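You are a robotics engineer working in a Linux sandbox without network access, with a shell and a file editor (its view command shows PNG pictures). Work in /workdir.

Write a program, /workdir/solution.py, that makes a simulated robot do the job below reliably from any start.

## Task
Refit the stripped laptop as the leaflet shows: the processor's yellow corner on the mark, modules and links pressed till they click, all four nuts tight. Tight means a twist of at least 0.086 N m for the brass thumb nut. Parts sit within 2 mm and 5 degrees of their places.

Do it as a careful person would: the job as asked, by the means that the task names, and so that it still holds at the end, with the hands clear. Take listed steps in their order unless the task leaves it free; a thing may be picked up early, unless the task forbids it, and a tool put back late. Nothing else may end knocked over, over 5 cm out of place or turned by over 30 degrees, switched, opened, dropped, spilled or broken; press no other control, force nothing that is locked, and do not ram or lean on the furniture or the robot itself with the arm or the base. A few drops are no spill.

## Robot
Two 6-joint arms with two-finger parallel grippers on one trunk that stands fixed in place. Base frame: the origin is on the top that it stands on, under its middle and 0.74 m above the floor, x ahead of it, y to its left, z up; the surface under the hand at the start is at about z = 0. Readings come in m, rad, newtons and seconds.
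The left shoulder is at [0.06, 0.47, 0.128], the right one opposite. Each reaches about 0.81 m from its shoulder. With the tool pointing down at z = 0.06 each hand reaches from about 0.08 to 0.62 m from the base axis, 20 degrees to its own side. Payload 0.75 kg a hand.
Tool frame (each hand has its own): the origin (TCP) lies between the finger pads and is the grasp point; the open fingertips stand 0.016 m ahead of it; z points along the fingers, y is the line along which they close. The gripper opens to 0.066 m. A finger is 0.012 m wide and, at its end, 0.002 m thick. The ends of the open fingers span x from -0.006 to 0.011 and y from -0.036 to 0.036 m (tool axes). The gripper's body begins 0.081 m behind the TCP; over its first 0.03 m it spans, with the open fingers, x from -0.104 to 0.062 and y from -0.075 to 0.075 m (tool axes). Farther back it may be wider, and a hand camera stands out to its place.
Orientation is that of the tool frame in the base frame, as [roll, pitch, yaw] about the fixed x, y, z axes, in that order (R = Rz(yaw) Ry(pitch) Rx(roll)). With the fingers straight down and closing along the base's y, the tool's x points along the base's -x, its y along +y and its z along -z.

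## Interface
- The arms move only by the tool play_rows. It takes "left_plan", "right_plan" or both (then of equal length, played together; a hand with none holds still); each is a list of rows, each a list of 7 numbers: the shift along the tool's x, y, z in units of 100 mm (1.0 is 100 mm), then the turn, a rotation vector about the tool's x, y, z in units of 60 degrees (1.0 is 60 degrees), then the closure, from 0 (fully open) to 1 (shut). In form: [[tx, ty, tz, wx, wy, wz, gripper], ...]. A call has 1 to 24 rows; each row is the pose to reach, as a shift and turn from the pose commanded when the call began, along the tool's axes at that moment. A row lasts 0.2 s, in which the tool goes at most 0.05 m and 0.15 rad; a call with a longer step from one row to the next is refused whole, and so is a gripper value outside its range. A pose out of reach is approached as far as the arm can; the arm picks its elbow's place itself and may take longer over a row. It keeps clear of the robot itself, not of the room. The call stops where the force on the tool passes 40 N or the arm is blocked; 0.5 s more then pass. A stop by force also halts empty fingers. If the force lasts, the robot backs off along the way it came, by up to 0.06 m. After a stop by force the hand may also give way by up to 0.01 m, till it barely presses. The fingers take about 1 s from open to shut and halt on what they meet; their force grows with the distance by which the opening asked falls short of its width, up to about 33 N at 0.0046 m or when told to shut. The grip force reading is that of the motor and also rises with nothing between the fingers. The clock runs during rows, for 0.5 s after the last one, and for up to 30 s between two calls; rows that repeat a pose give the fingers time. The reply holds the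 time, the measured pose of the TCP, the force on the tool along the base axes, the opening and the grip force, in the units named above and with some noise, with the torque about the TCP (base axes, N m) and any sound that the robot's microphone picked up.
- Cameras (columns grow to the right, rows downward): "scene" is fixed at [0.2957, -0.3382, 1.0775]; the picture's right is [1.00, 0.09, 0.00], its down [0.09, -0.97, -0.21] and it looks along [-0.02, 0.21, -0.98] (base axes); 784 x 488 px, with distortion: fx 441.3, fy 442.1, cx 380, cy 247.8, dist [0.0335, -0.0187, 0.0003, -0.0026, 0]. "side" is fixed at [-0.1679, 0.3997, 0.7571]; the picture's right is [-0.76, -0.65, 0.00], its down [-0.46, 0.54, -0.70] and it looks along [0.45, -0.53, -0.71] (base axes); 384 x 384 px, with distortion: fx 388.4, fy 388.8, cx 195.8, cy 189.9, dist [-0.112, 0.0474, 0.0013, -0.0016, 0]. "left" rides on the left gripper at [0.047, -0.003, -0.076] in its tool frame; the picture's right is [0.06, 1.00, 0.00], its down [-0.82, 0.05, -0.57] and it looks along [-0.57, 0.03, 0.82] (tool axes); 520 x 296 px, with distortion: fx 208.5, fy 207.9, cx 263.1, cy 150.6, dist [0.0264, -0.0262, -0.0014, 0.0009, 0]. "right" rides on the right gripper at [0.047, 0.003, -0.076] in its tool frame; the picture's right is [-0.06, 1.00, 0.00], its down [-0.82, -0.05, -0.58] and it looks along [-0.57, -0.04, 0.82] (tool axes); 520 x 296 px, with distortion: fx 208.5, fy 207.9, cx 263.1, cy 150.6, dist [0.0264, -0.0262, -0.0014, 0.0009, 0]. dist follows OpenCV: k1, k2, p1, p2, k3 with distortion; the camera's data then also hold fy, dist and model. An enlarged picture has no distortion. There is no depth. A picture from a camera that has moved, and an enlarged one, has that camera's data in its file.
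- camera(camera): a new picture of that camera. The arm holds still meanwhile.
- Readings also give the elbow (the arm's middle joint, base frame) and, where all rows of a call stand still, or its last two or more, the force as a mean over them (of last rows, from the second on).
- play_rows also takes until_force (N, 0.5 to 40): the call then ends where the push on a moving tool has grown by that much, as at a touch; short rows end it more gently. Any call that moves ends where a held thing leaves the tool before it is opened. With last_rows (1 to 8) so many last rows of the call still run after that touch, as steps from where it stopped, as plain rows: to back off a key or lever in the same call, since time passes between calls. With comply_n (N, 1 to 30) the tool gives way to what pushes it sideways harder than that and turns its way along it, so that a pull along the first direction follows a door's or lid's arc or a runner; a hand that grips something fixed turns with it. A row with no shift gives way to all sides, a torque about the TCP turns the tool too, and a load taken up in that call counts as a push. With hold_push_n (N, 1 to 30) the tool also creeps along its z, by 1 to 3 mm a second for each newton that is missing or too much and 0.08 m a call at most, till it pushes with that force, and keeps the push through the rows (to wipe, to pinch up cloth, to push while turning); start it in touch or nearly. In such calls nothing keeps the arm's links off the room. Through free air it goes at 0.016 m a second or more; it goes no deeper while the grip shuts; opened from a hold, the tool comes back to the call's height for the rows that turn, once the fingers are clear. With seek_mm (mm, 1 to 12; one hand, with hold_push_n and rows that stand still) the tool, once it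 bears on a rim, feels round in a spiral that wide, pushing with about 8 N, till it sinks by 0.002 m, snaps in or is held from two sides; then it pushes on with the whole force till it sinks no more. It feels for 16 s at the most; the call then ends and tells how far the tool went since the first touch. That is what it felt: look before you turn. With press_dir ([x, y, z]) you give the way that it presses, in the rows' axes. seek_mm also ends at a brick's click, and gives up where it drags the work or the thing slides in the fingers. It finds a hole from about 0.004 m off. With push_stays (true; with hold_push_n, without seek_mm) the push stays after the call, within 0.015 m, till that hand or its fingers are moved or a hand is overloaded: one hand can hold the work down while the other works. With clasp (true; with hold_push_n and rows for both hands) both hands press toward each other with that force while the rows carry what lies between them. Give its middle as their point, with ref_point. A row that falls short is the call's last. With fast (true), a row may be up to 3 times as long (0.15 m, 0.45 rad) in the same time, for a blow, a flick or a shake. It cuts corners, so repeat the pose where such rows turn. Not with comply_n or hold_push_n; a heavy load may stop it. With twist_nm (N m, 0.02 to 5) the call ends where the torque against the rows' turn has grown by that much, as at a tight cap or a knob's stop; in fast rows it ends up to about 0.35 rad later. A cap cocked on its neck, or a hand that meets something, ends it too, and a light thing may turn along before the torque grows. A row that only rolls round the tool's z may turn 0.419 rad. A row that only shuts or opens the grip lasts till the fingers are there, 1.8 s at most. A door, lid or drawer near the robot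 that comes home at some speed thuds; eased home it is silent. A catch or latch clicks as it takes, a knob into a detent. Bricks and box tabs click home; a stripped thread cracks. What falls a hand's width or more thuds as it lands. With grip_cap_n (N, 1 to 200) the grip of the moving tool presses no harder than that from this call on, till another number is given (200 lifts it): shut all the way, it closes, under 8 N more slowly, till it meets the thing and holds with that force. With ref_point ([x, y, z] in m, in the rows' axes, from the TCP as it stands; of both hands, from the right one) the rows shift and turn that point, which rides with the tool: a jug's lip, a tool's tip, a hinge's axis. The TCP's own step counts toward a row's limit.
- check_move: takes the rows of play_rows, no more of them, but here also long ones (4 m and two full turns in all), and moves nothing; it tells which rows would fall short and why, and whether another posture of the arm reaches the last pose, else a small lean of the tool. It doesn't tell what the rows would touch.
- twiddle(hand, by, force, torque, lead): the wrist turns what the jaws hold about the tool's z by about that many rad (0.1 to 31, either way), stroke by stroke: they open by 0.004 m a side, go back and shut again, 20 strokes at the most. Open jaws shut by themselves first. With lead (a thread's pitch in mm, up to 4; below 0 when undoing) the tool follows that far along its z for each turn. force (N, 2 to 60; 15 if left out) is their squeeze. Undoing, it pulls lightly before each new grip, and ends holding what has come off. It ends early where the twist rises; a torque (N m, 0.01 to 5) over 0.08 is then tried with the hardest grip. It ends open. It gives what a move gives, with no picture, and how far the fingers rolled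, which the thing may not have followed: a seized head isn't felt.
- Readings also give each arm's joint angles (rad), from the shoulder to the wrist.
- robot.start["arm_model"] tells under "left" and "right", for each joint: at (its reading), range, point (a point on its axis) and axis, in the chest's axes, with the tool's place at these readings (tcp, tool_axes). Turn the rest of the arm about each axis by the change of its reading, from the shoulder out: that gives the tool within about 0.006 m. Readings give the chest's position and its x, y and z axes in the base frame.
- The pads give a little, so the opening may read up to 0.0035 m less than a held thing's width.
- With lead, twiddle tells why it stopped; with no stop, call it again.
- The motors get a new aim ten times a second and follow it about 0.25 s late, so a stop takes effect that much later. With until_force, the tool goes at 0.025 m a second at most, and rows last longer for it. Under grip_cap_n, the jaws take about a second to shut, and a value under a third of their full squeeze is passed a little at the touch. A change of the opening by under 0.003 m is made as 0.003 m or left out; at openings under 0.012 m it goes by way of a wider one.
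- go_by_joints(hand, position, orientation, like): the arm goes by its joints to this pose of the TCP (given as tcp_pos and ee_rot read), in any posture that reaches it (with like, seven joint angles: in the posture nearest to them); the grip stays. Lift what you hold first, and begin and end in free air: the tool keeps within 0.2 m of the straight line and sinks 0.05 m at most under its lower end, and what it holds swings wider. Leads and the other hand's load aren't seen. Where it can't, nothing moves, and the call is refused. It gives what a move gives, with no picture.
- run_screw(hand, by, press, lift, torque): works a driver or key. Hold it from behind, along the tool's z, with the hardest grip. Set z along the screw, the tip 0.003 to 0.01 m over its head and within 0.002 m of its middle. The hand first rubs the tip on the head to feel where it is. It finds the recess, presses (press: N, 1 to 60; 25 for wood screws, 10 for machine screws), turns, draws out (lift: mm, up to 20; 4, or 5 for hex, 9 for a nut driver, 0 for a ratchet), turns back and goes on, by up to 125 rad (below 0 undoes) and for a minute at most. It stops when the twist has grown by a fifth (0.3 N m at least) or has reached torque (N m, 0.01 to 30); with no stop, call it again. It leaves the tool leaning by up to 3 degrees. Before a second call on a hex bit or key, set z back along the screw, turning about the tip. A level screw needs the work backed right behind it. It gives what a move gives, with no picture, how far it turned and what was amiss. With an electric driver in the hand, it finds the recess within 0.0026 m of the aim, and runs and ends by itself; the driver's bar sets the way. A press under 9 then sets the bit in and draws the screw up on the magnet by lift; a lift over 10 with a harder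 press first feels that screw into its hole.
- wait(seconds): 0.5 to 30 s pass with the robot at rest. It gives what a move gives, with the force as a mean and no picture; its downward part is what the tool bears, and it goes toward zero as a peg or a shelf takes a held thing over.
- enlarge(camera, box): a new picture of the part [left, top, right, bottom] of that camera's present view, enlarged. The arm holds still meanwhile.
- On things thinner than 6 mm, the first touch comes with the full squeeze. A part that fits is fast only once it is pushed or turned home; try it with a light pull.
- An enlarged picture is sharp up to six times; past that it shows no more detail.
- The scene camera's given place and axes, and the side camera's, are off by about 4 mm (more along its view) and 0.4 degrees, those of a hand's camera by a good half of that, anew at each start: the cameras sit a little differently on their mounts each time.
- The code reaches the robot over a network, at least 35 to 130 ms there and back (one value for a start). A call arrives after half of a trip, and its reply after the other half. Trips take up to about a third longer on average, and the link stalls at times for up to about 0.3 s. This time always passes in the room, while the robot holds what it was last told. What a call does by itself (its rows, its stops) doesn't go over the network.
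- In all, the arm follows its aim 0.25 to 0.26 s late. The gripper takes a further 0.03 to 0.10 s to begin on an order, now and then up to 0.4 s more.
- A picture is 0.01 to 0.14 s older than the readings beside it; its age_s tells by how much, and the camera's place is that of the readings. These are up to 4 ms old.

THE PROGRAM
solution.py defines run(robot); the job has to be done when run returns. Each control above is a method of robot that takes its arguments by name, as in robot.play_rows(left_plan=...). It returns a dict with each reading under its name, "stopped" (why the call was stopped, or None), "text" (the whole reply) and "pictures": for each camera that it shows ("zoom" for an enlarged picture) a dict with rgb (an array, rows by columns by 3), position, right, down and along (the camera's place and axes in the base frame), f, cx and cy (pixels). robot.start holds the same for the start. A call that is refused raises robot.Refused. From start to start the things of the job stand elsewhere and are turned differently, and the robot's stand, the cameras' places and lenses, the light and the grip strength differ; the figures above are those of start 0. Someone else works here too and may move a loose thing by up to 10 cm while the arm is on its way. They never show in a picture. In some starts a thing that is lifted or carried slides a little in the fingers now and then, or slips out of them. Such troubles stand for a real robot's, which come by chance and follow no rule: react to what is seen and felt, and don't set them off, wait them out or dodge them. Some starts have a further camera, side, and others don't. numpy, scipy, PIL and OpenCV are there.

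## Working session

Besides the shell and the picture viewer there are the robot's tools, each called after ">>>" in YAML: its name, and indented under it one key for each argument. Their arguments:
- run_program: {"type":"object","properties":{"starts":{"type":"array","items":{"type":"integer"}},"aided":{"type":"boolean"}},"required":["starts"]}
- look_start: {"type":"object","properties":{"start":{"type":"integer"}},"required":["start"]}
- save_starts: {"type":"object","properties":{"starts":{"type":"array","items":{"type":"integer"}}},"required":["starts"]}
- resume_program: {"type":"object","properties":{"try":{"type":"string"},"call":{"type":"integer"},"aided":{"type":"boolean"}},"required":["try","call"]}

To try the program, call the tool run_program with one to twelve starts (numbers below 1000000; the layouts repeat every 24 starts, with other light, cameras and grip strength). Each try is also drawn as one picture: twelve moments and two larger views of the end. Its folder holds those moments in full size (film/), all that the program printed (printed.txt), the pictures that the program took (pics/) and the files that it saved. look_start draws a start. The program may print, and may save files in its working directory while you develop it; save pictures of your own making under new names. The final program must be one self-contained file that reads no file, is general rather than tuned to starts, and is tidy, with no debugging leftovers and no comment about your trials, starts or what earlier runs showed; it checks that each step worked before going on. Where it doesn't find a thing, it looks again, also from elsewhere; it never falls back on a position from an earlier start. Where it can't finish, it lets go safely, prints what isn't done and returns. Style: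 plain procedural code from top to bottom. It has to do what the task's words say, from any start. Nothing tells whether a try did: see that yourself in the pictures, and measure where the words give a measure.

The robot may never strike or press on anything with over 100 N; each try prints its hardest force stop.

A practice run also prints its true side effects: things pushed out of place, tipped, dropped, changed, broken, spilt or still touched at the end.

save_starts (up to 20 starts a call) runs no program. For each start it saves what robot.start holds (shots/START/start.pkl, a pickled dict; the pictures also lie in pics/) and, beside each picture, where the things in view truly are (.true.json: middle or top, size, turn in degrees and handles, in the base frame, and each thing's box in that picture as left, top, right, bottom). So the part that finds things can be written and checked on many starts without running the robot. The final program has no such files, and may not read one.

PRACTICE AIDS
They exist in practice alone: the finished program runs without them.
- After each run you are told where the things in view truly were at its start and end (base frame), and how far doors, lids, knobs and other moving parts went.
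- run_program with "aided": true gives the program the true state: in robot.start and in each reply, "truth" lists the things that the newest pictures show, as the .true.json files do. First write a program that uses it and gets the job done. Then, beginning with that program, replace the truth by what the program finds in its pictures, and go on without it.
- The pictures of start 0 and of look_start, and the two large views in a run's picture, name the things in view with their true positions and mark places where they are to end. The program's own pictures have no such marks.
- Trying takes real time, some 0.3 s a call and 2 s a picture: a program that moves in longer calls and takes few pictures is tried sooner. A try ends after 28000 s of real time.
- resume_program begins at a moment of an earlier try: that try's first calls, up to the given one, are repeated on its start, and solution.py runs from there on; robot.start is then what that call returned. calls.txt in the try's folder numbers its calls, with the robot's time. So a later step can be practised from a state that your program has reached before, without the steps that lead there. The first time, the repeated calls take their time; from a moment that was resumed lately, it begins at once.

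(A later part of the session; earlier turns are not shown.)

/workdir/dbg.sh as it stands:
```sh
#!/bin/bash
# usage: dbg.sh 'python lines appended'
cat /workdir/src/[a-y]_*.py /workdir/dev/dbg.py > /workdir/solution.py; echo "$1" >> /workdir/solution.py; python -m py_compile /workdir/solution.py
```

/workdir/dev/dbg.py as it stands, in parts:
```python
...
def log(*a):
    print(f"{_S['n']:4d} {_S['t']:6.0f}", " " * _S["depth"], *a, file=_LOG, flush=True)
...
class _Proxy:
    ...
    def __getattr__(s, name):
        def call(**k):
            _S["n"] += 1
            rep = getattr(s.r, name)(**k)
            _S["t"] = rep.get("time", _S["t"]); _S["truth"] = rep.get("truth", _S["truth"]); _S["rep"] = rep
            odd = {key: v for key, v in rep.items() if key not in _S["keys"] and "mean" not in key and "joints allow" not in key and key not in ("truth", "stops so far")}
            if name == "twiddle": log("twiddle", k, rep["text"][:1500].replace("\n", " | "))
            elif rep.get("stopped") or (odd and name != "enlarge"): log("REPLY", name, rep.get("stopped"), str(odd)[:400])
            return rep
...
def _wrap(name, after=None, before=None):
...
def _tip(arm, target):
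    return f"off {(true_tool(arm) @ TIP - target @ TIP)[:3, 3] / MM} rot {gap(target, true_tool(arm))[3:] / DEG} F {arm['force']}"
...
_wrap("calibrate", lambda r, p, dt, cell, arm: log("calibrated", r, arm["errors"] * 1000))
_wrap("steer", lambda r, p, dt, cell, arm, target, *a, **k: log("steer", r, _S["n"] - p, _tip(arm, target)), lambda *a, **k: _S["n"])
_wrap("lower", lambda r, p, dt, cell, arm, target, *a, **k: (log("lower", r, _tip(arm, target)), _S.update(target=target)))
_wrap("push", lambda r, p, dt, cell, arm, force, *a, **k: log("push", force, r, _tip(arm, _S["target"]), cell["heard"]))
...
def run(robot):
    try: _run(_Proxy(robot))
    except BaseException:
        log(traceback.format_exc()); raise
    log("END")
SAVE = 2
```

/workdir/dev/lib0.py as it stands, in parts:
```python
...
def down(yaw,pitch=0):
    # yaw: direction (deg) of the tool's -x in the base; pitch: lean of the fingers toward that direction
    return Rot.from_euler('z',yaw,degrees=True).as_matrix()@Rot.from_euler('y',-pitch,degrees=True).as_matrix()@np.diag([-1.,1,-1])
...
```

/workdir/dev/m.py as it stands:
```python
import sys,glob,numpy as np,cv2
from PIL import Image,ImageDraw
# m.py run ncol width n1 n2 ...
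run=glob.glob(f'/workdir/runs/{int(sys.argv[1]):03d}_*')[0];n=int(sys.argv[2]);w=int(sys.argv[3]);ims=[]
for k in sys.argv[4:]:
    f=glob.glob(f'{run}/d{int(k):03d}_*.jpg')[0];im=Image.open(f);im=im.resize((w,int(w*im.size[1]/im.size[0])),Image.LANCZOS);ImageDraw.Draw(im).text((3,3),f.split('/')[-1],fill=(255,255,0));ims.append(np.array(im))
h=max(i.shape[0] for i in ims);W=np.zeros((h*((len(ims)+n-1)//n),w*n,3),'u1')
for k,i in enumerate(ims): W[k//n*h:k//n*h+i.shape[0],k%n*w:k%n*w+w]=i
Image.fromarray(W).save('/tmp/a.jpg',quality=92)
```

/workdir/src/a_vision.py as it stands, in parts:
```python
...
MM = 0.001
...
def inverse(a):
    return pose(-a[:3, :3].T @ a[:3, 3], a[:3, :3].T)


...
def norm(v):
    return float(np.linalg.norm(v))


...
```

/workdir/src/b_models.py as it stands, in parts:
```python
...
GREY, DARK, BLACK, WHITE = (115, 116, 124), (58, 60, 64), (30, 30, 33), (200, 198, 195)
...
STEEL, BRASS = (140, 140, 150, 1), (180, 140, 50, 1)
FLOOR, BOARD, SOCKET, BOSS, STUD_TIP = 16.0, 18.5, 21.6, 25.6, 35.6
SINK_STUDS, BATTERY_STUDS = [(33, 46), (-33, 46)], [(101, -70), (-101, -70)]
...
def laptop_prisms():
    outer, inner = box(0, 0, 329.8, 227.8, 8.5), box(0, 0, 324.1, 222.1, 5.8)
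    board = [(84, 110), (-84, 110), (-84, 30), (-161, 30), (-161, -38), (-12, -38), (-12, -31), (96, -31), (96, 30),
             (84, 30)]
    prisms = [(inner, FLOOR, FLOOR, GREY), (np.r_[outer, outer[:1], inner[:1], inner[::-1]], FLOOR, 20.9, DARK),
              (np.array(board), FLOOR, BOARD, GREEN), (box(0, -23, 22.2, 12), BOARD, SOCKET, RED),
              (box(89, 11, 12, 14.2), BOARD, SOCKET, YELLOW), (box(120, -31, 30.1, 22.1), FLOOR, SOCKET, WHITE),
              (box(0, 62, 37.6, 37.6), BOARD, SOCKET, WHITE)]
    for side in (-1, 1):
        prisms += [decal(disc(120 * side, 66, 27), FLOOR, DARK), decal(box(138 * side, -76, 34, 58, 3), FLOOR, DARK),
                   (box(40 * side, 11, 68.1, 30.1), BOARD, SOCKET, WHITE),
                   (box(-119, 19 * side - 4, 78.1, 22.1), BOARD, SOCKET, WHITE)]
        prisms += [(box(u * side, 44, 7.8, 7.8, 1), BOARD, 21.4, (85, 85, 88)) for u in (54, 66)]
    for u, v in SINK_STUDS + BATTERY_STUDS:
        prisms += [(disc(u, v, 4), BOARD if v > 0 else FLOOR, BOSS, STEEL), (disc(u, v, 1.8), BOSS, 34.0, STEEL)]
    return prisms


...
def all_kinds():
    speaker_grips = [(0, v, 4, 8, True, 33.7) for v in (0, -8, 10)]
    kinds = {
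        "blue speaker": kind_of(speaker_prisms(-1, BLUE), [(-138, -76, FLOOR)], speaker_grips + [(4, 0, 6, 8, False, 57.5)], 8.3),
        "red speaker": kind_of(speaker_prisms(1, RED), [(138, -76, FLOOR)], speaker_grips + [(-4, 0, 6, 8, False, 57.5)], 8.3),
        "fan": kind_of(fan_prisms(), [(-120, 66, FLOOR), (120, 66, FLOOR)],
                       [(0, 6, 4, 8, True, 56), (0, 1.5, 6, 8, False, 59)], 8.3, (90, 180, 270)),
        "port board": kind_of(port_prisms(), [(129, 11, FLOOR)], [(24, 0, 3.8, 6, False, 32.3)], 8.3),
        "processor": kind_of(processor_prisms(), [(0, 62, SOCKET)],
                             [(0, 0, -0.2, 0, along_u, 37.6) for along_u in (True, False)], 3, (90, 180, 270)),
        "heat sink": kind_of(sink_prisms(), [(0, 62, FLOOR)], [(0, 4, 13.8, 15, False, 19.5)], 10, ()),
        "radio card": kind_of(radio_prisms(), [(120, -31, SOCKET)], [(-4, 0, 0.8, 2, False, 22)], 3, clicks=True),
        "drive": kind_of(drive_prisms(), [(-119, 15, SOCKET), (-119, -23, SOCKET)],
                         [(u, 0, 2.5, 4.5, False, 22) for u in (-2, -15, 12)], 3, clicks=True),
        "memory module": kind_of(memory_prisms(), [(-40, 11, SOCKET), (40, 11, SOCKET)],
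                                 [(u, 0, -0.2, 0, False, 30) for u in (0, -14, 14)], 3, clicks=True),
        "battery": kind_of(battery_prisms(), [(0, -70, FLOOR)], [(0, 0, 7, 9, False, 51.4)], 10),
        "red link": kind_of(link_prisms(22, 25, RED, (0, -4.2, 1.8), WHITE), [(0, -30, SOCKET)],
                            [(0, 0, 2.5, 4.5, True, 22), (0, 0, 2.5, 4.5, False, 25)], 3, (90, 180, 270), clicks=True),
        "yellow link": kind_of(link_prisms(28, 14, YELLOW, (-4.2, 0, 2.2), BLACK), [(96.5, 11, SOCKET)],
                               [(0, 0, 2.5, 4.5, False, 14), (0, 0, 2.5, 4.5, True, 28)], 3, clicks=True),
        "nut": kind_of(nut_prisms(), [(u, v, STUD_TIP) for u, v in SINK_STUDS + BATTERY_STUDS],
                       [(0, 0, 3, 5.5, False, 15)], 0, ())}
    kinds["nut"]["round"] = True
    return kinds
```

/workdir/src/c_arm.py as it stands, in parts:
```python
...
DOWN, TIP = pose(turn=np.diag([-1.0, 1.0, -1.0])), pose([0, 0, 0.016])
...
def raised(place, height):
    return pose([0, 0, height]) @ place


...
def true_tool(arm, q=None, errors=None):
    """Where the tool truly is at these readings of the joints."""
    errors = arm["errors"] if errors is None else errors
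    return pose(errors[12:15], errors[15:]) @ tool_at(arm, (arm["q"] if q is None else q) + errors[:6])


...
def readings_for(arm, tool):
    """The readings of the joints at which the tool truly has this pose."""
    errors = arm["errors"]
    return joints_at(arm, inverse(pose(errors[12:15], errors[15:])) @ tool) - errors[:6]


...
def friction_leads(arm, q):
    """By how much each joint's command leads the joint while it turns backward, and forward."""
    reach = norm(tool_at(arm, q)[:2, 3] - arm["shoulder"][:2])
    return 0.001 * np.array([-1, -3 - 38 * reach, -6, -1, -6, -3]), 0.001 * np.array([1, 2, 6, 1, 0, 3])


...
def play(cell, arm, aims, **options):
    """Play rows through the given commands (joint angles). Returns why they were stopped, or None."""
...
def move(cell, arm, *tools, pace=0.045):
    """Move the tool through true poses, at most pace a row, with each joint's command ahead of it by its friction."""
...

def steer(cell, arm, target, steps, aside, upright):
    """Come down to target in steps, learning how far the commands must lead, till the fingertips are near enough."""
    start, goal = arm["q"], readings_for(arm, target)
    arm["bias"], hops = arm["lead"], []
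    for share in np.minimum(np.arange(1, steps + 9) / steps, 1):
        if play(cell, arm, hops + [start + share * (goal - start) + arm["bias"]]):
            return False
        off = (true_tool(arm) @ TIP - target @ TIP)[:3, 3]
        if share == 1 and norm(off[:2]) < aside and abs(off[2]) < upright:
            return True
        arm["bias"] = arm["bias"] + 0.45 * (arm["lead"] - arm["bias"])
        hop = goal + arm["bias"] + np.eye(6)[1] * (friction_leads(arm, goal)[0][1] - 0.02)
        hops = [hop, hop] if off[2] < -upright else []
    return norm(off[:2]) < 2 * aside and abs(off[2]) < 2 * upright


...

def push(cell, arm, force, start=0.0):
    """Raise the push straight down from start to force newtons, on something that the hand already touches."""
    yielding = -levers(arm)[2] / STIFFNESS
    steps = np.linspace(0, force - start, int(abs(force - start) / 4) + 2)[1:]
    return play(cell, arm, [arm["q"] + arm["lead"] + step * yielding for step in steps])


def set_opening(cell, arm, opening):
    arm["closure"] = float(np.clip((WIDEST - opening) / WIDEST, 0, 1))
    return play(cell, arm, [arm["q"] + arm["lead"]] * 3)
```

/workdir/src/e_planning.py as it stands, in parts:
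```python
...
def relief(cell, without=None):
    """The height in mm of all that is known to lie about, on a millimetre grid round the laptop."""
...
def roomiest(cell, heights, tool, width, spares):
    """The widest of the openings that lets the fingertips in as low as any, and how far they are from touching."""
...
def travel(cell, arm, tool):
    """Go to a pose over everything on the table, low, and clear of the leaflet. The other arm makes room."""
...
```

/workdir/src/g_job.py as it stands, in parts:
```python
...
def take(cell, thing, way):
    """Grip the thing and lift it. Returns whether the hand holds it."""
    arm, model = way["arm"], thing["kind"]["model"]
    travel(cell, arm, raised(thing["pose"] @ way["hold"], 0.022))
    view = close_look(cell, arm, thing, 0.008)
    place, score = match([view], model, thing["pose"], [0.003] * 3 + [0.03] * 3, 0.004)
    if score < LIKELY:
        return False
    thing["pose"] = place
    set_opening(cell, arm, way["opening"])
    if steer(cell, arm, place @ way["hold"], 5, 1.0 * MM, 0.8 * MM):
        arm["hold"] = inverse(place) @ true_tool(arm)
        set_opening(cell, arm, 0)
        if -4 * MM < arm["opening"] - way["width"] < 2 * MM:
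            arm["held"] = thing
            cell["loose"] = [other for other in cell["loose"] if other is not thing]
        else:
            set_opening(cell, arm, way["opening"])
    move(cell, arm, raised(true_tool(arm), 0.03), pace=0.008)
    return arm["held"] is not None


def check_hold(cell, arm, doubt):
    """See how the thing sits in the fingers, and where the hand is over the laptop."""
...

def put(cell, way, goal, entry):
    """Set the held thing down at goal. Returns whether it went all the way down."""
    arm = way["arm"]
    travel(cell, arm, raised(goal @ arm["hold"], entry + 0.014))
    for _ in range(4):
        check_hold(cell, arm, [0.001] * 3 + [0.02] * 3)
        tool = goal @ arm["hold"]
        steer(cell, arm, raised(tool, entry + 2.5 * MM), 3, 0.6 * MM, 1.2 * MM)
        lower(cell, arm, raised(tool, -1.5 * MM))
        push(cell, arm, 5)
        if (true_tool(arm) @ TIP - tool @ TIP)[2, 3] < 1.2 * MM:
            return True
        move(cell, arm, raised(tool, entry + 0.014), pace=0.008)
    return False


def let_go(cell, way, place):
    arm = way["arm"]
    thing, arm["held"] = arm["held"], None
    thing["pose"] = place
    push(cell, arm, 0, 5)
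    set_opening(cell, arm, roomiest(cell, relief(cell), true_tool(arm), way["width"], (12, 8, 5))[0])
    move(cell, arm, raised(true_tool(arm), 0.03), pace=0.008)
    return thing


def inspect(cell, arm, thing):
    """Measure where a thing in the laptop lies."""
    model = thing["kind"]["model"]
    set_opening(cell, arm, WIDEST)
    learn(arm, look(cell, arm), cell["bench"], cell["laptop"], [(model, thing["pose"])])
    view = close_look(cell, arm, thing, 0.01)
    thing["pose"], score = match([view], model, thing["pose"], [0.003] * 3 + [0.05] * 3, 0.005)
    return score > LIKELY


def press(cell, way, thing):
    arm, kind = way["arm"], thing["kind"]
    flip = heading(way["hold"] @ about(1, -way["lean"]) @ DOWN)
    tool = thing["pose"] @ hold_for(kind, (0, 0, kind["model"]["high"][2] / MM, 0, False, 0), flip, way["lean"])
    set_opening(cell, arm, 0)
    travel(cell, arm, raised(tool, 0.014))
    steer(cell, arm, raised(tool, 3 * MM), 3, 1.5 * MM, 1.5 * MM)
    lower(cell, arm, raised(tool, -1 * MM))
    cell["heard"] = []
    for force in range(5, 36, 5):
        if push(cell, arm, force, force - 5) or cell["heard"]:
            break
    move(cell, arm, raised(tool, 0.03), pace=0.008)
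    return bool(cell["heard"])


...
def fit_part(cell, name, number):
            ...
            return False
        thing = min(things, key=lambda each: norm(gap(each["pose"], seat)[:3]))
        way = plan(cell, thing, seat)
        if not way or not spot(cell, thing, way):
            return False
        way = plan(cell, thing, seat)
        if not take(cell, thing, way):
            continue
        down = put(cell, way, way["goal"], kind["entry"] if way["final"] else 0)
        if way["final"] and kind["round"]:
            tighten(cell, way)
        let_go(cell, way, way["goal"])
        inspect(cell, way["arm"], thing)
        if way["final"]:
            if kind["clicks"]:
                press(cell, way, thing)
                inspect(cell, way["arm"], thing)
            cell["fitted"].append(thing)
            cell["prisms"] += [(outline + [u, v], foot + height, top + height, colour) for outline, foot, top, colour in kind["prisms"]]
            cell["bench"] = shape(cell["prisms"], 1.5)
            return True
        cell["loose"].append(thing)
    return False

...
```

View /tmp/a.jpg

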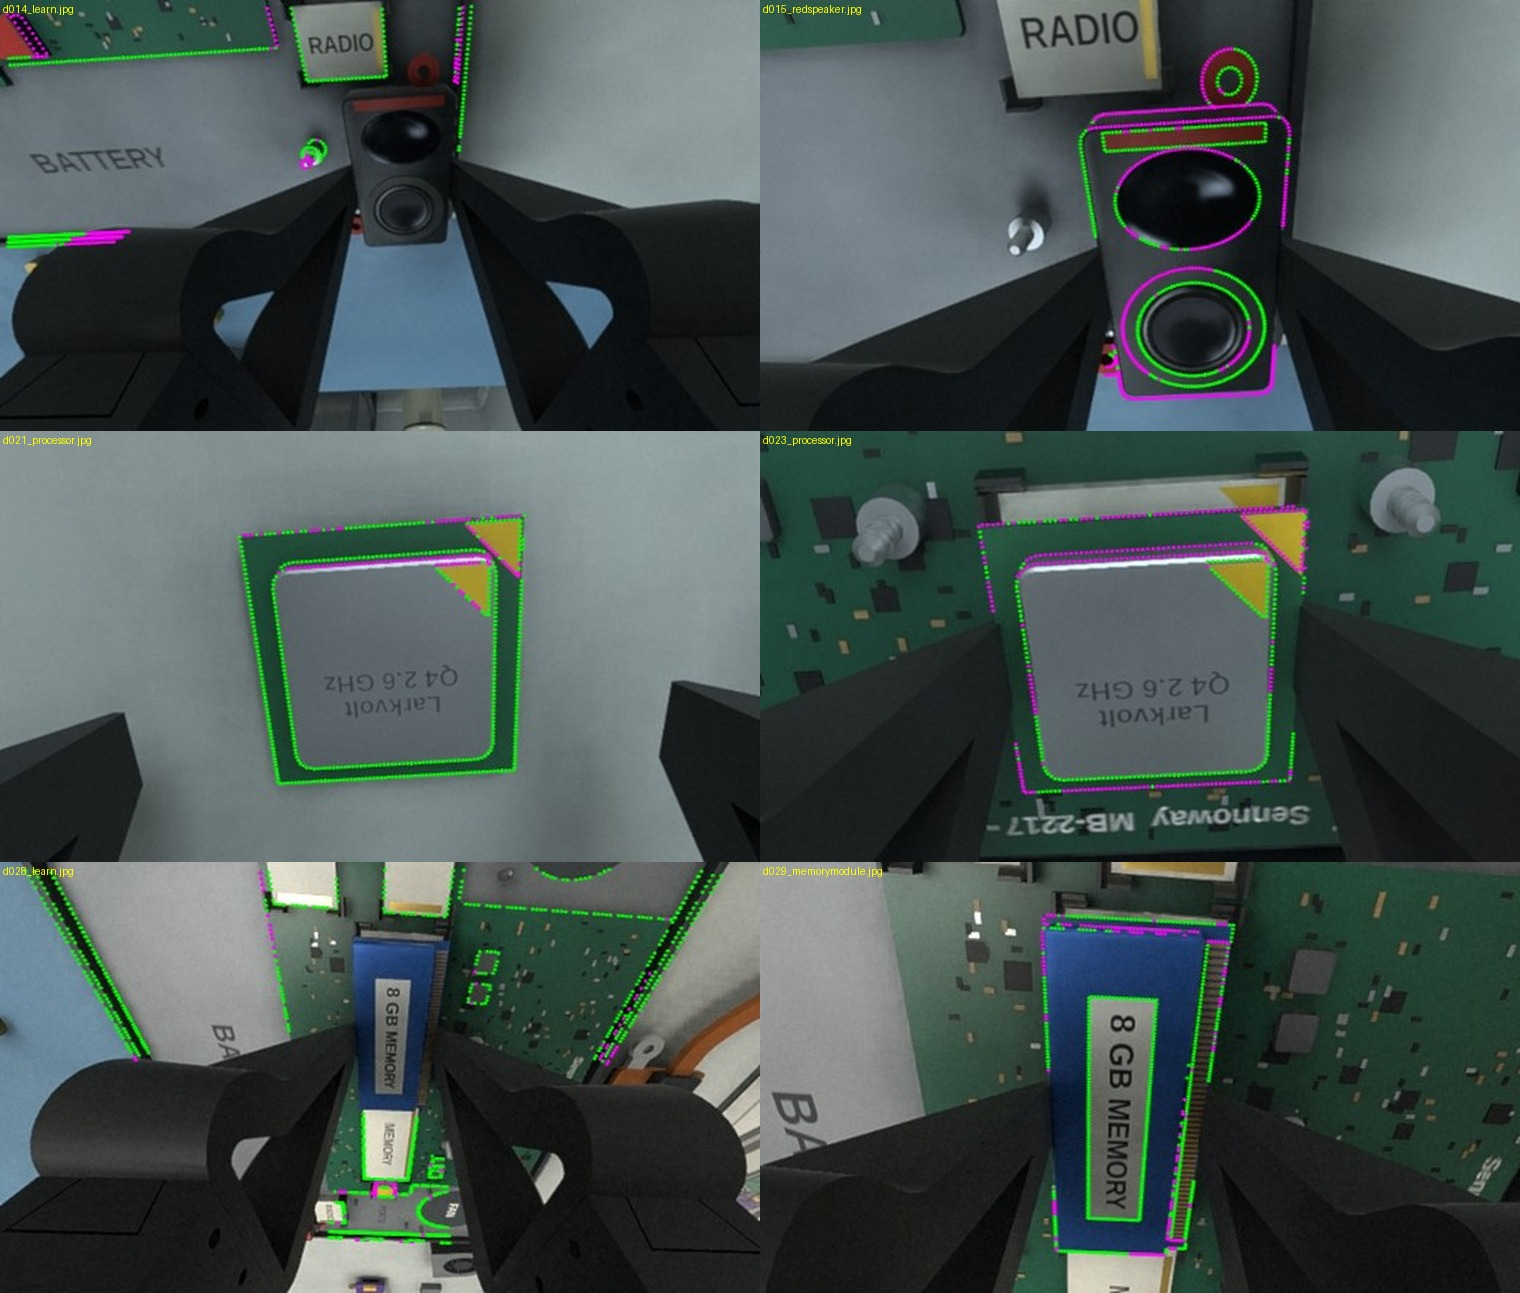

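```bash
cd /workdir && python - <<'EOF'
import re
def sub(f,a,b):
    s=open(f).read();assert a in s,(f,a);open(f,'w').write(s.replace(a,b))
B='src/b_models.py'
sub(B,"16.0, 18.5, 21.6, 25.6, 35.6","17.0, 19.5, 22.6, 26.6, 36.6")
sub(B,"FLOOR, 20.9, DARK","FLOOR, 21.9, DARK");sub(B,"BOARD, 21.4,","BOARD, 22.4,");sub(B,"BOSS, 34.0, STEEL","BOSS, 35.0, STEEL")
sub(B,"[(0, 0, -0.2, 0, along_u, 37.6)","[(0, 0, -1, -0.5, along_u, 37.6)");sub(B,"[(u, 0, -0.2, 0, False, 30)","[(u, 0, -1, -0.5, False, 30)")
s=open('src/c_arm.py').read()
a=s.index('def steer');b=s.index('def push')
s=s[:a]+'''def miss(arm, target):
    """How far the fingertips are from where target has them."""
    return (true_tool(arm) @ TIP - target @ TIP)[:3, 3]


def steer(cell, arm, target, steps, aside, upright):
    """Come down to target in steps, learning how far the commands must lead, till the fingertips are near enough."""
    start, goal = arm["q"], readings_for(arm, target)
    arm["bias"], hops = arm["lead"], []
    for share in np.minimum(np.arange(1, steps + 7) / steps, 1):
        if play(cell, arm, hops + [start + share * (goal - start) + arm["bias"]]):
            return False
        off = miss(arm, target)
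        if share == 1 and norm(off[:2]) < aside and abs(off[2]) < upright:
            return True
        arm["bias"] = arm["bias"] + 0.45 * (arm["lead"] - arm["bias"])
        hop = goal + arm["bias"] + np.eye(6)[1] * (friction_leads(arm, goal)[0][1] - 0.02)
        hops = [hop, hop] if off[2] < -upright else []
    return norm(off[:2]) < 2 * aside and abs(off[2]) < 2 * upright


def lower(cell, arm, target):
    """Go on down from where steer has led, in short steps, till something bears the hand or it is past target."""
    above = (true_tool(arm, arm["q"] + arm["lead"] - arm["bias"]) @ TIP - target @ TIP)[2, 3]
    for height in np.arange(above - 2 * MM, -6 * MM, -2 * MM):
        if play(cell, arm, [readings_for(arm, raised(target, height)) + arm["bias"]]) or miss(arm, target)[2] - height > 3 * MM:
            break
    return miss(arm, target)[2]


'''+s[b:]
open('src/c_arm.py','w').write(s)
G='src/g_job.py'
sub(G,'''    if steer(cell, arm, place @ way["hold"], 5, 1.0 * MM, 0.8 * MM):
        arm["hold"] = inverse(place) @ true_tool(arm)
        set_opening(cell, arm, 0)
''','''    if steer(cell, arm, place @ way["hold"], 5, 1.5 * MM, 0.9 * MM):
        set_opening(cell, arm, 0)
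        arm["hold"] = inverse(place) @ true_tool(arm)
''')
s=open(G).read();a=s.index('def put');b=s.index('def inspect')
s=s[:a]+'''def put(cell, way, goal, entry):
    """Set the held thing down at goal. Returns whether it went all the way down."""
    arm, kind = way["arm"], way["arm"]["held"]["kind"]
    travel(cell, arm, raised(goal @ arm["hold"], entry + 0.014))
    for attempt in range(5):
        if attempt:
            move(cell, arm, raised(goal @ arm["hold"], entry + 0.014), pace=0.008)
        check_hold(cell, arm, [0.001] * 3 + [0.02] * 3)
        tool = goal @ arm["hold"]
        steer(cell, arm, raised(tool, entry + 3 * MM), 4, 0.9 * MM, 2 * MM)
        above = lower(cell, arm, tool)
        if kind["clicks"] and way["final"] and above < 3 * MM:
            cell["heard"] = []
            for force in range(10, 31, 5):
                if push(cell, arm, force, force - 5) or cell["heard"] or miss(arm, tool)[2] < 1 * MM:
                    break
            push(cell, arm, 5, force)
            above = miss(arm, tool)[2]
        if above < 1.5 * MM:
            return True
    return False


def let_go(cell, way, place):
    arm = way["arm"]
    thing, arm["held"] = arm["held"], None
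    thing["pose"] = place
    push(cell, arm, 0, 5)
    set_opening(cell, arm, roomiest(cell, relief(cell), true_tool(arm), way["width"], (12, 8, 5))[0])
    move(cell, arm, raised(true_tool(arm), 0.03), pace=0.008)
    return thing


'''+s[b:]
s=s.replace('''    lower(cell, arm, raised(tool, -1 * MM))
    cell["heard"] = []
    for force in range(5, 36, 5):''','''    lower(cell, arm, tool)
    cell["heard"] = []
    for force in range(10, 36, 5):''').replace('''if kind["clicks"]:
                press''','''if kind["clicks"] and not down:
                press''').replace('''        down = put(cell, way, way["goal"], kind["entry"] if way["final"] else 0)''','''        down = put(cell, way, way["goal"], kind["entry"] * way["final"])''')
open(G,'w').write(s)
D='dev/dbg.py'
sub(D,'''_wrap("steer", lambda r, p, dt, cell, arm, target, *a, **k: log("steer", r, _S["n"] - p, _tip(arm, target)), lambda *a, **k: _S["n"])
_wrap("lower", lambda r, p, dt, cell, arm, target, *a, **k: (log("lower", r, _tip(arm, target)), _S.update(target=target)))''',
'''def _b_target(cell, arm, target, *a, **k): _S["target"] = target; return _S["n"]
_wrap("steer", lambda r, p, dt, cell, arm, target, *a, **k: log("steer", r, _S["n"] - p, _tip(arm, target)), _b_target)
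_wrap("lower", lambda r, p, dt, cell, arm, target, *a, **k: log("lower", _S["n"] - p, _tip(arm, target)), _b_target)
_FINE = open("fine.txt", "w"); _PLAYS = []
def _a_play(r, pre, dt, cell, arm, aims, **k):
    _PLAYS.append((_S["n"], _S["t"], arm["hand"], list(_S["stack"]), pre[0], pre[1], np.array(aims), arm["q"], arm["force"], r))
    if {"steer", "lower", "push"} & set(_S["stack"]):
        print(_S["n"], _S["stack"][-1], arm["hand"][0], len(aims), _tip(arm, _S["target"]), "dcmd", (aims[-1] - pre[0] - pre[1]) * 1000, "dq", (arm["q"] - pre[0]) * 1000, "lead", arm["lead"] * 1000, file=_FINE, flush=True)
_wrap("play", _a_play, lambda cell, arm, *a, **k: (arm["q"], arm["lead"]))''')
sub(D,'''    log("END")''','''    finally: pickle.dump(_PLAYS, open("plays.pkl", "wb"))
    log("END")
START = int(os.getcwd().split("start")[-1].split("/")[0]) if "start" in os.getcwd() else -1''')
sub(D,'''and key not in ("truth", "stops so far")''','''and key not in ("truth", "stops so far", "every row is in reach")''')
EOF
./dbg.sh 'print(os.getcwd())
ORDER={14:[("memory module",0),("radio card",0),("drive",0)],3:[("nut",2),("nut",0)]}.get(START,ORDER)'
```

```text
(no output)
```

>>> run_program:
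  starts: [14,3]
  aided: true

```text
start 14: the program ran to its end; ended at 215 s after 167 calls; force stops 0; side effects: none; picture: runs/020_start14/film.png
truly, at the start (base frame, m): blower fan middle [0.352, 0.205, 0.014], turned -77.0 degrees; blue marked speaker middle [0.22, 0.239, 0.014], turned -63.0 degrees; blower fan middle [0.398, -0.259, 0.014], turned 100.0 degrees; red marked speaker middle [0.236, -0.256, 0.014], turned 9.0 degrees; processor middle [0.381, -0.356, 0.017], turned -90.0 degrees; copper heat sink middle [0.464, -0.041, 0.017], turned -90.0 degrees; purple port board middle [0.306, -0.355, 0.02], turned -90.0 degrees; flat battery middle [0.474, 0.259, 0.015], turned -90.0 degrees; memory module middle [0.393, 0.289, 0.018], turned -90.0 degrees; solid state drive middle [0.473, -0.281, 0.019], turned -90.0 degrees; memory module middle [0.331, 0.289, 0.018], turned -90.0 degrees; solid state drive middle [0.473, -0.396, 0.019], turned -90.0 degrees; radio card middle [0.269, 0.289, 0.018], turned -90.0 degrees; yellow link middle [0.54, -0.415, 0.004], turned 18.0 degrees; red link middle [0.239, -0.453, 0.012], turned -34.0 degrees; brass thumb nut middle [0.159, 0.063, 0.005], turned -5.0 degrees
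truly, at the end (base frame, m): blower fan middle [0.352, 0.205, 0.014], turned -77.0 degrees; blue marked speaker middle [0.22, 0.239, 0.014], turned -63.0 degrees; blower fan middle [0.398, -0.259, 0.014], turned 100.0 degrees; red marked speaker middle [0.236, -0.256, 0.014], turned 9.0 degrees; processor middle [0.381, -0.356, 0.017], turned -90.0 degrees; copper heat sink middle [0.464, -0.041, 0.017], turned -90.0 degrees; purple port board middle [0.306, -0.355, 0.02], turned -90.0 degrees; flat battery middle [0.474, 0.259, 0.015], turned -90.0 degrees; memory module middle [0.393, 0.289, 0.018], turned -90.0 degrees; solid state drive middle [0.32, 0.077, 0.028], turned -90.0 degrees; memory module middle [0.317, -0.002, 0.026], turned -89.0 degrees; solid state drive middle [0.473, -0.396, 0.019], turned -90.0 degrees; radio card middle [0.275, -0.162, 0.025], turned -90.0 degrees; yellow link middle [0.54, -0.415, 0.004], turned 18.0 degrees; red link middle [0.239, -0.453, 0.012], turned -34.0 degrees; brass thumb nut middle [0.159, 0.063, 0.005], turned -5.0 degrees
/workdir/runs/020_start14

start 3: the program ran to its end; ended at 367 s after 118 calls; force stops 0; side effects: none; picture: runs/020_start3/film.png
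truly, at the start (base frame, m): blower fan middle [0.394, 0.191, 0.014], turned -90.0 degrees; blue marked speaker middle [0.188, 0.22, 0.015], turned -31.0 degrees; blower fan middle [0.213, -0.38, 0.014], turned 158.0 degrees; red marked speaker middle [0.159, -0.256, 0.011], turned -82.0 degrees; processor middle [0.381, -0.356, 0.017], turned -90.0 degrees; copper heat sink middle [0.464, -0.041, 0.017], turned -90.0 degrees; purple port board middle [0.306, -0.355, 0.02], turned -90.0 degrees; flat battery middle [0.474, 0.259, 0.015], turned -90.0 degrees; memory module middle [0.393, 0.289, 0.018], turned -90.0 degrees; solid state drive middle [0.473, -0.281, 0.019], turned -90.0 degrees; memory module middle [0.331, 0.289, 0.018], turned -90.0 degrees; solid state drive middle [0.473, -0.396, 0.019], turned -90.0 degrees; radio card middle [0.269, 0.289, 0.018], turned -90.0 degrees; yellow link middle [0.384, -0.293, 0.012], turned -3.0 degrees; red link middle [0.5, -0.269, 0.012], turned 155.0 degrees; brass thumb nut middle [0.12, 0.176, 0.005], turned -94.0 degrees
truly, at the end (base frame, m): blower fan middle [0.394, 0.191, 0.014], turned -90.0 degrees; blue marked speaker middle [0.187, 0.22, 0.015], turned -31.0 degrees; blower fan middle [0.213, -0.38, 0.014], turned 158.0 degrees; red marked speaker middle [0.159, -0.256, 0.011], turned -82.0 degrees; processor middle [0.381, -0.356, 0.017], turned -90.0 degrees; copper heat sink middle [0.464, -0.041, 0.017], turned -90.0 degrees; purple port board middle [0.306, -0.355, 0.02], turned -90.0 degrees; flat battery middle [0.474, 0.259, 0.015], turned -90.0 degrees; memory module middle [0.393, 0.289, 0.018], turned -90.0 degrees; solid state drive middle [0.473, -0.281, 0.019], turned -90.0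 degrees; memory module middle [0.331, 0.289, 0.018], turned -90.0 degrees; solid state drive middle [0.473, -0.396, 0.019], turned -90.0 degrees; radio card middle [0.269, 0.289, 0.018], turned -90.0 degrees; yellow link middle [0.384, -0.293, 0.012], turned -3.0 degrees; red link middle [0.5, -0.269, 0.012], turned 155.0 degrees; brass thumb nut middle [0.12, 0.176, 0.005], turned -94.0 degrees
/workdir/runs/020_start3
Not done: nut
```

```bash
cd /workdir/runs && sed -n '/=====/,$p' 020_start14/log.txt | grep -v -E "travel|spot|check_hold|opening 66|inspect" | cut -c1-200; sed -n '/=====/,$p' 020_start3/log.txt | grep -v -E "travel|spot|check_hold|opening 66|inspect" | cut -c1-900
```

```text
  29     63  ===== memory module 0
  30     63   plan memory module [-330.2 25.7 17.1 h0.2 t2.1] left lean 0 cost 0.2 final True open 46 hold [ 2.4  0.  15. ] goal [-40.0 11.0 22.6 h0.0 t0.0] 0s
  31     67     park right
  35     74    recognise memorymodule [-330.3 22.8 13.9 h-0.1 t0.1] s0.86 d [-0.1 -2.9 -3.2][-1.9 -1.1 -0.3] d012_rmemorymodule
  36     74   plan memory module [-330.3 22.8 13.9 h-0.1 t0.1] left lean 0 cost 0.0 final True open 46 hold [ 2.4  0.  15. ] goal [-40.0 11.0 22.6 h0.0 t0.0] 0s
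  38     76    match memorymodule [-330.3 22.4 13.7 h-0.1 t0.3] s0.84 d [-0.  -0.4 -0.2][-0.2 -0.1  0. ] d013_memorymodule
  39     77    opening 46.0 -> 46.0 grip 0.1
  44     82    steer True 5 off [0.3 0.6 0.3] rot [ 0.3 -0.  -0.2] F [ 0.1 -0.4  2.3]
  45     83    opening 0.0 -> 28.8 grip 32.9
  46     85   take -> True
  49     88     learn left True share 0.90 tip moved [ 0.5 -1.7  0.5][ 0.1 -0.1  0. ] d014_learn
  50     88     match memorymodule [-40.5 11.8 37.7 h0.4 t1.4] s0.77 d [ 0.4  0.5 -1. ][-0.8  1.1  0.4] d015_memorymodule
  59     97    steer True 9 off [-0.5  0.3  0.1] rot [ 0.  -0.  -0.2] F [-1.3  2.4  0.6]
  63    100    lower 4 off [-0.7 -1.2  1.8] rot [ 0.  -0.  -0.2] F [-0.3  0.2  6.1]
  64    101    push 10 None off [-0.7 -1.1  1.3] rot [-0.1 -0.3 -0.2] F [-2.7  6.1  9.1] []
  65    102    push 15 None off [-0.8 -1.1  1.3] rot [-0.1 -0.3 -0.2] F [-2.   2.5 14.3] []
  66    103    push 20 None off [-0.8 -1.1  1.2] rot [-0.1 -0.3 -0.2] F [ 1.7 -1.4 22.5] []
  67    104    push 25 None off [-0.8 -1.1  1.1] rot [-0.1 -0.3 -0.2] F [-2.4  3.4 24. ] []
  68    105    push 30 None off [-0.8 -1.2  1. ] rot [-0.1 -0.4 -0.3] F [-0.6  1.1 26.7] []
  69    108    push 5 None off [-0.7 -1.   1.5] rot [-0.1 -0.2 -0.3] F [-2.   4.   6.8] []
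  69    108   put -> True
  70    108   push 0 None off [-0.7 -1.   1.8] rot [-0.1 -0.2 -0.3] F [-2.5  3.1  1. ] []
  71    110   opening 42.0 -> 41.8 grip 0.1
  74    113    learn left True share 0.88 tip moved [-0.1  0.1 -0. ][ 0. -0. -0.] d016_learn
  75    113    match memorymodule [-40.2 11.4 24.0 h0.5 t1.0] s0.84 d [-0.2  0.4  1.4][1.  0.1 0.5] d017_memorymodule
  75    113  RESULT memory module 0 True [-40.2 11.4 24.0 h0.5 t1.0] truth [316.  -1.  26.] z[0.024, 0.029] yaw -89.0 tilt 0
  75    113  ===== radio card 0
  77    113   plan radio card [-330.9 -35.1 12.6 h-0.3 t5.2] left lean 35 cost 1.1 final True open 38 hold [-11.8   0.   15.5] goal [120.0 -31.0 22.6 h0.0 t0.0] 0s
  81    122    recognise radiocard [-331.0 -37.4 14.8 h-0.0 t0.7] s0.75 d [-0.1 -2.   2.4][-4.3 -2.2  0.3] d018_rradiocard
  83    122   plan radio card [-331.0 -37.4 14.8 h-0.0 t0.7] left lean 35 cost 0.8 final True open 38 hold [-11.8   0.   15.5] goal [120.0 -31.0 22.6 h0.0 t0.0] 0s
  85    124    match radiocard [-330.8 -37.4 14.6 h-0.0 t0.1] s0.78 d [ 0.2 -0.  -0.2][-0.6  0.6 -0. ] d019_radiocard
  86    126    opening 38.0 -> 37.8 grip 0.0
  91    130    steer True 5 off [-0.1 -0.1  0.8] rot [-0.   0.2  0.3] F [ 0.9 -0.7  1.6]
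  92    132    opening 0.0 -> 20.2 grip 32.6
  93    134   take -> True
  96    138     learn left True share 0.94 tip moved [-0.3 -0.2  0.2][-0.  -0.1 -0. ] d020_learn
  97    138     match radiocard [119.1 -30.3 36.7 h-0.2 t2.0] s0.74 d [-1.3 -0.6 -0.2][1.1 0.  0. ] d021_radiocard
 102    143    steer True 5 off [-0.1 -0.1 -0.2] rot [-0.1  0.4  0.1] F [-1.4  3.6  0.6]
 107    147    lower 5 off [-0.2  0.4  0.9] rot [-0.3  0.1  0.2] F [-3.1  9.   8.3]
 108    148      REPLY play_rows None {'heard': 'snap'}
 108    148    push 10 None off [-0.5  1.1 -0.3] rot [ 0.  -0.2  0.3] F [-3.5 10.1 15.1] ['snap']
 109    149    push 5 None off [-0.5  1.1 -0.2] rot [-0.2 -0.1  0.4] F [-4.4 11.8  8.5] ['snap']
 109    149   put -> True
 110    150   push 0 None off [ 0.7 -0.3  0.2] rot [-0.3  0.5 -0. ] F [-4.7 11.7  0.3] ['snap']
 111    152   opening 34.0 -> 34.3 grip 0.1
 114    156    learn left True share 0.85 tip moved [-1.   1.2 -0.2][-0.2 -0.2  0.2] d022_learn
 115    156    match radiocard [120.3 -30.7 23.0 h0.1 t0.6] s0.75 d [0.3 0.3 0.4][0.1 0.6 0.1] d023_radiocard
 115    156  RESULT radio card 0 True [120.3 -30.7 23.0 h0.1 t0.6] truth [ 275. -162.   25.] z[0.023, 0.028] yaw -90.0 tilt 0
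 115    156  ===== drive 0
 119    156   plan drive [241.9 170.7 9.0 h-0.7 t2.0] right lean -20 cost 0.7 final True open 38 hold [-2.6  0.  20.1] goal [-119.0 15.0 22.6 h0.0 t0.0] 0s
 120    162     park left
 124    168    recognise drive [238.8 168.2 14.2 h0.1 t0.8] s0.87 d [-3.  -2.4  5.4][-2.   0.3  0.7] d024_rdrive
 125    168   plan drive [238.8 168.2 14.2 h0.1 t0.8] right lean -20 cost 0.5 final True open 38 hold [-2.6  0.  20.1] goal [-119.0 15.0 22.6 h0.0 t0.0] 0s
 127    170    match drive [238.8 168.4 14.9 h0.1 t0.8] s0.86 d [-0.   0.2  0.6][ 0. -0.  0.] d025_drive
 128    172    opening 38.0 -> 38.1 grip 0.2
 136    179    steer True 8 off [ 0.3 -1.1 -0.1] rot [ 0.1 -0.1  0.1] F [-0.3 -0.3  2.2]
 137    181    opening 0.0 -> 21.1 grip 32.9
 138    183   take -> True
 141    187     learn right True share 0.90 tip moved [ 0.2 -1.8  0.6][ 0.1 -0.1  0.2] d026_learn
 142    187     match drive [-115.7 21.8 32.1 h-0.0 t1.1] s0.72 d [-0.3  0.1 -2.3][-0.4 -0.1 -0.1] d027_drive
 152    197    steer True 10 off [-0.5 -0.9 -1.8] rot [-0.2  0.4  0.2] F [-4.1 -7.4 -0.8]
 156    200    lower 4 off [-0.6  0.3  1.3] rot [-0.2  0.1 -0. ] F [-2.9 -7.   6. ]
 157    201    push 10 None off [-0.6  0.3  1. ] rot [ 0.1  0.3 -0.4] F [-6.  -9.4 11.4] []
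 158    202    push 15 None off [-0.8  0.5  0.7] rot [ 0.4  0.5 -0.8] F [-2.3 -3.6 16. ] []
 159    203    push 5 None off [-0.7  0.7  1. ] rot [-0.   0.1 -0.5] F [-3.3 -6.9  8.9] []
 159    203   put -> True
 160    204   push 0 None off [-0.4  0.8  1.7] rot [-0.5 -0.2 -0. ] F [ -4.4 -11.2   3.2] []
 161    206   opening 34.0 -> 34.1 grip 0.2
 164    209    learn right True share 0.90 tip moved [0.3 0.3 0.1][ 0.  0. -0.] d028_learn
 165    209    match drive [-118.4 15.3 24.4 h-0.5 t0.5] s0.87 d [0.6 0.3 1.8][-0.  -0.5 -0.5] d029_drive
 165    209  RESULT drive 0 True [-118.4 15.3 24.4 h-0.5 t0.5] truth [320.  77.  28.] z[0.024, 0.032] yaw -90.0 tilt 0
 166    211  park left
 167    215  park right
 167    215  END
  30     64  ===== nut 2
  31     64   plan nut [99.5 -223.5 9.8 h91.3 t0.6] right lean 28 cost 3.0 final False open 31 hold [ 5.8 -1.6 18.4] goal [65.0 -70.0 17.0 h60.0 t0.0] 5s
  35     74    recognise nut [100.8 -221.7 2.7 h93.6 t1.4] s0.78 d [ 1.7 -1.4 -7.1][ 0.  -1.   2.3] d012_rnut
  36     74   plan nut [100.8 -221.7 2.7 h93.6 t1.4] right lean 28 cost 2.9 final False open 31 hold [ 5.8 -1.6 18.4] goal [35.0 -70.0 17.0 h60.0 t0.0] 8s
  38     84    match nut [100.2 -221.9 0.0 h93.8 t1.4] s0.50 d [-0.2  0.6 -2.7][0.1 0.1 0.2] d013_nut
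  39     86    opening 31.0 -> 31.0 grip 0.1
  44     91    steer True 5 off [0.6 0.6 0.2] rot [-0.3 -0.3  0.1] F [ 0.5 -0.7  1.9]
  45     92    opening 0.0 -> 13.8 grip 30.1
  46     94   take -> True
  49     97     learn right True share 0.79 tip moved [ 0.2  1.8 -1.1][-0.2  0.  -0.1] d014_learn
  50     97     match nut [39.0 -65.7 26.2 h59.9 t1.3] s0.57 d [-0.2  0.6  0.6][-0.2 -0.  -0.2] d015_nut
  55    102    steer True 5 off [ 0.1 -0.1 -0.1] rot [ 0.  -0.1 -0. ] F [-0.4  0.1  0.9]
  58    104    lower 3 off [-0.6  0.9  0.9] rot [-0.1  0.1 -0.1] F [-0.5 -2.5  9.9]
  58    104   put -> True
  59    105   push 0 None off [-2.1  5.7  2.9] rot [-0.7  1.9  1.1] F [-0.7  0.   1.7] []
  60    107   opening 27.0 -> 26.8 grip 0.0
  63    110    learn right True share 0.80 tip moved [ 0.2 -0.   0.1][-0.1 -0.   0. ] d016_learn
  64    110    match nut [34.5 -69.6 18.9 h60.1 t0.1] s-0.31 d [0.1 0.6 1.9][-0.1  0.1  0.1] d017_nut
  65    110   plan nut [34.5 -69.6 18.9 h60.1 t0.1] right lean 0 cost 0.1 final True open 31 hold [ 0.  0. 19.] goal [101.0 -70.0 36.6 h20.0 t0.0] 1s
  69    115    recognise nut [28.6 -70.8 19.3 h59.9 t0.4] s0.74 d [-3.9  4.5  0.4][-0.   0.3 -0.2] d018_rnut
  70    115   plan nut [28.6 -70.8 19.3 h59.9 t0.4] right lean 0 cost 0.0 final True open 31 hold [ 0.  0. 19.] goal [101.0 -70.0 36.6 h20.0 t0.0] 1s
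  72    118    match nut [28.9 -70.6 19.3 h59.4 t0.5] s0.60 d [ 0.3 -0.1 -0. ][ 0.2  0.1 -0.5] d019_nut
  73    120    opening 31.0 -> 30.7 grip 0.1
  78    124    steer True 5 off [ 0.2 -0.1 -0.2] rot [-0.1  0.1  0.1] F [1.  1.7 1.2]
  79    125    opening 0.0 -> 13.7 grip 30.1
  80    127   take -> True
  83    130     learn right True share 0.70 tip moved [ 0.6 -0.   0.2][ 0.1  0.2 -0. ] d020_learn
  84    130     match nut [103.9 -70.5 46.5 h20.0 t1.2] s0.57 d [-0.8 -1.2 -0.2][ 0.  -0.3 -0.2] d021_nut
  91    136    steer True 7 off [ 0.3 -0.3  0.2] rot [-0.1  0.1  0.1] F [-0.5 -1.2  0.9]
  95    140    lower 4 off [ 0.1 -0.3 -1.4] rot [0.1 0.  0. ] F [-1.2 -2.3 10.7]
  95    140   put -> True
  96    211    twiddle {'hand': 'right', 'by': 31, 'force': 15, 'torque': 0.12, 'lead': 1.0} time: 210.6 | left_tcp_pos: [0.2309, 0.5298, 0.2451] | left_ee_rot: [-3.093, 0.017, -2.763] | left_force: [-1.4, -0.3, -0.9] | left_mean force: [0.05, 0.03, 0.0] | left_moment: [-0.02, 0.05, 0.0] | left_opening: 0.066 | left_finger_force: 0.0 | left_joint angles: [-0.389, -0.6, 0.0, 2.053, 0.049, 1.674, -0.007] | left_elbow: [-0.051, 0.4241, 0.4092] | right_tcp_pos: [0.2358, -0.1401, 0.0494] | right_ee_rot: [3.131, 0.012, 1.616] | right_force: [-0.3, -0.1, -0.7] | right_mean force: [-0.08, 0.08, -0.82] | right_moment: [0.1, -0.09, 0.05] | right_opening: 0.0432 | right_finger_force: 0.0 | right_joint angles: [1.089, 0.209, 0.0, 1.923, -0.017, 1.014, 2.625] | right_elbow: [0.1163, -0.3628, 0.409] | chest position: [-0.0001, 0.0, 0.128] | chest axes: [[1.0, 0.0, 0.0], [0.0, 1.0, 0.0], [0.0, 0.0, 1.0
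  97    279    twiddle {'hand': 'right', 'by': 31, 'force': 15, 'torque': 0.12, 'lead': 1.0} time: 278.7 | left_tcp_pos: [0.2309, 0.5298, 0.2451] | left_ee_rot: [-3.093, 0.018, -2.761] | left_force: [-0.1, 0.8, 0.8] | left_mean force: [-0.11, 0.01, 0.05] | left_moment: [0.04, 0.0, -0.01] | left_opening: 0.066 | left_finger_force: 0.1 | left_joint angles: [-0.389, -0.6, 0.0, 2.053, 0.049, 1.674, -0.005] | left_elbow: [-0.051, 0.4241, 0.4092] | right_tcp_pos: [0.2361, -0.139, 0.0468] | right_ee_rot: [3.129, 0.012, 1.644] | right_force: [0.0, -2.7, 0.2] | right_mean force: [-1.45, -2.96, 0.57] | right_moment: [-0.05, 0.06, -0.02] | right_opening: 0.0223 | right_finger_force: 0.0 | right_joint angles: [1.091, 0.218, 0.0, 1.922, -0.019, 1.005, 2.597] | right_elbow: [0.117, -0.3613, 0.4078] | chest position: [-0.0001, 0.0, 0.128] | chest axes: [[1.0, 0.0, 0.0], [0.0, 1.0, 0.0], [0.0, 0.0, 1.0]
  98    331    twiddle {'hand': 'right', 'by': 31, 'force': 15, 'torque': 0.12, 'lead': 1.0} time: 330.9 | left_tcp_pos: [0.2309, 0.5298, 0.2451] | left_ee_rot: [-3.093, 0.018, -2.761] | left_force: [0.0, -0.6, 0.0] | left_mean force: [-0.26, 0.02, 0.04] | left_moment: [-0.02, -0.03, -0.01] | left_opening: 0.066 | left_finger_force: 0.1 | left_joint angles: [-0.389, -0.6, 0.0, 2.053, 0.049, 1.674, -0.005] | left_elbow: [-0.051, 0.4241, 0.4092] | right_tcp_pos: [0.2361, -0.1409, 0.0465] | right_ee_rot: [-3.114, -0.009, -1.592] | right_force: [0.6, -0.1, -1.0] | right_mean force: [0.34, 0.54, 0.14] | right_moment: [-0.03, 0.03, -0.01] | right_opening: 0.0655 | right_finger_force: 0.0 | right_joint angles: [1.094, 0.209, 0.0, 1.934, -0.035, 0.995, -0.438] | right_elbow: [0.1149, -0.3631, 0.4091] | chest position: [-0.0001, 0.0, 0.128] | chest axes: [[1.0, 0.0, 0.0], [0.0, 1.0, 0.0], [0.0, 0
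  98    331   tighten -> None
  99    332   push 0 None off [-0.8  2.5 -6.6] rot [   0.7   -0.6 -158.3] F [-0.3 -0.5  0.8] []
 100    333   opening 27.0 -> 26.6 grip 0.0
 103    337    learn right True share 0.68 tip moved [ 0.8 -0.3  0.2][-0.2 -0.   0.2] d022_learn
 104    337    match nut [100.3 -71.0 30.8 h19.2 t0.4] s0.60 d [-1.  -0.7 -5.8][ 0.1 -0.3 -0.8] d023_nut
 104    337  RESULT nut 2 True [100.3 -71.0 30.8 h19.2 t0.4] truth [120. 176.   5.] z[0.0, 0.009] yaw -94.0 tilt 0
 104    337  ===== nut 0
 105    337   plan nut [28.6 -258.6 9.8 h91.3 t0.4] right lean 35 cost 4.8 final False open 31 hold [ 7.5 -2.  17.7] goal [65.0 -70.0 17.0 h60.0 t0.0] 5s
 109    349    recognise nut [27.0 -256.4 4.7 h93.3 t1.2] s0.72 d [ 2.2  1.4 -5.1][0.4 1.2 2. ] d024_rnut
 110    349   plan nut [27.0 -256.4 4.7 h93.3 t1.2] right lean 35 cost 4.3 final False open 31 hold [ 7.5 -2.  17.7] goal [0.0 -70.0 17.0 h60.0 t0.0] 4s
 112    354    match nut [27.0 -256.4 4.7 h93.3 t1.2] s-0.44 d [0. 0. 0.][0. 0. 0.] d025_nut
 112    354   take -> False
 113    354   plan nut [27.0 -256.4 4.7 h93.3 t1.2] right lean 35 cost 4.3 final False open 31 hold [ 7.5 -2.  17.7] goal [0.0 -70.0 17.0 h60.0 t0.0] 4s
 116    362    recognise nut [27.0 -256.4 4.7 h93.3 t1.2] s-0.44 d [0. 0. 0.][-0. -0. -0.] d026_rnut
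 116    362  RESULT nut 0 False None None
 117    363  park left
 118    367  park right
 118    367  END
```

```bash
cd /workdir/runs && grep twiddle 020_start3/log.txt | cut -c880-1700; grep -n -i twiddle 020_start3/calls.txt | cut -c1-400; python ../dev/m.py 20 2 760 17 15 23 29; cp /tmp/a.jpg /tmp/b.jpg; sed -i 's/run=glob.glob(f.\/workdir\/runs\/{int(sys.argv\[1\]):03d}_\*.)\[0\]/a=sys.argv[1].split(":");run=sorted(glob.glob(f"\/workdir\/runs\/{int(a[0]):03d}_start{a[1] if len(a)>1 else chr(42)}"))[0]/' ../dev/m.py; python ../dev/m.py 20:14 2 760 17 15 23 29; cp /tmp/a.jpg /tmp/b.jpg; python ../dev/m.py 20:3 3 520 12 13 15 19 21 23 24 25 26
```

```text
 0.0], [0.0, 0.0, 1.0]] | fingers rolled: 16.057 | strokes: 6
0.0], [0.0, 0.0, 1.0]] | fingers rolled: 18.85 | strokes: 7
0, 1.0, 0.0], [0.0, 0.0, 1.0]] | fingers rolled: 4.311 | strokes: 4 | stopped: the twist at the wrist rose to the torque asked for
96:96 210.6 s twiddle
97:97 278.7 s twiddle
98:98 330.9 s twiddleTraceback (most recent call last):
  File "/workdir/runs/../dev/m.py", line 6, in <module>
    f=glob.glob(f'{run}/d{int(k):03d}_*.jpg')[0];im=Image.open(f);im=im.resize((w,int(w*im.size[1]/im.size[0])),Image.LANCZOS);ImageDraw.Draw(im).text((3,3),f.split('/')[-1],fill=(255,255,0));ims.append(np.array(im))
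      ~~~~~~~~~~~~~~~~~~~~~~~~~~~~~~~~~~~~~~~^^^
IndexError: list index out of range
```

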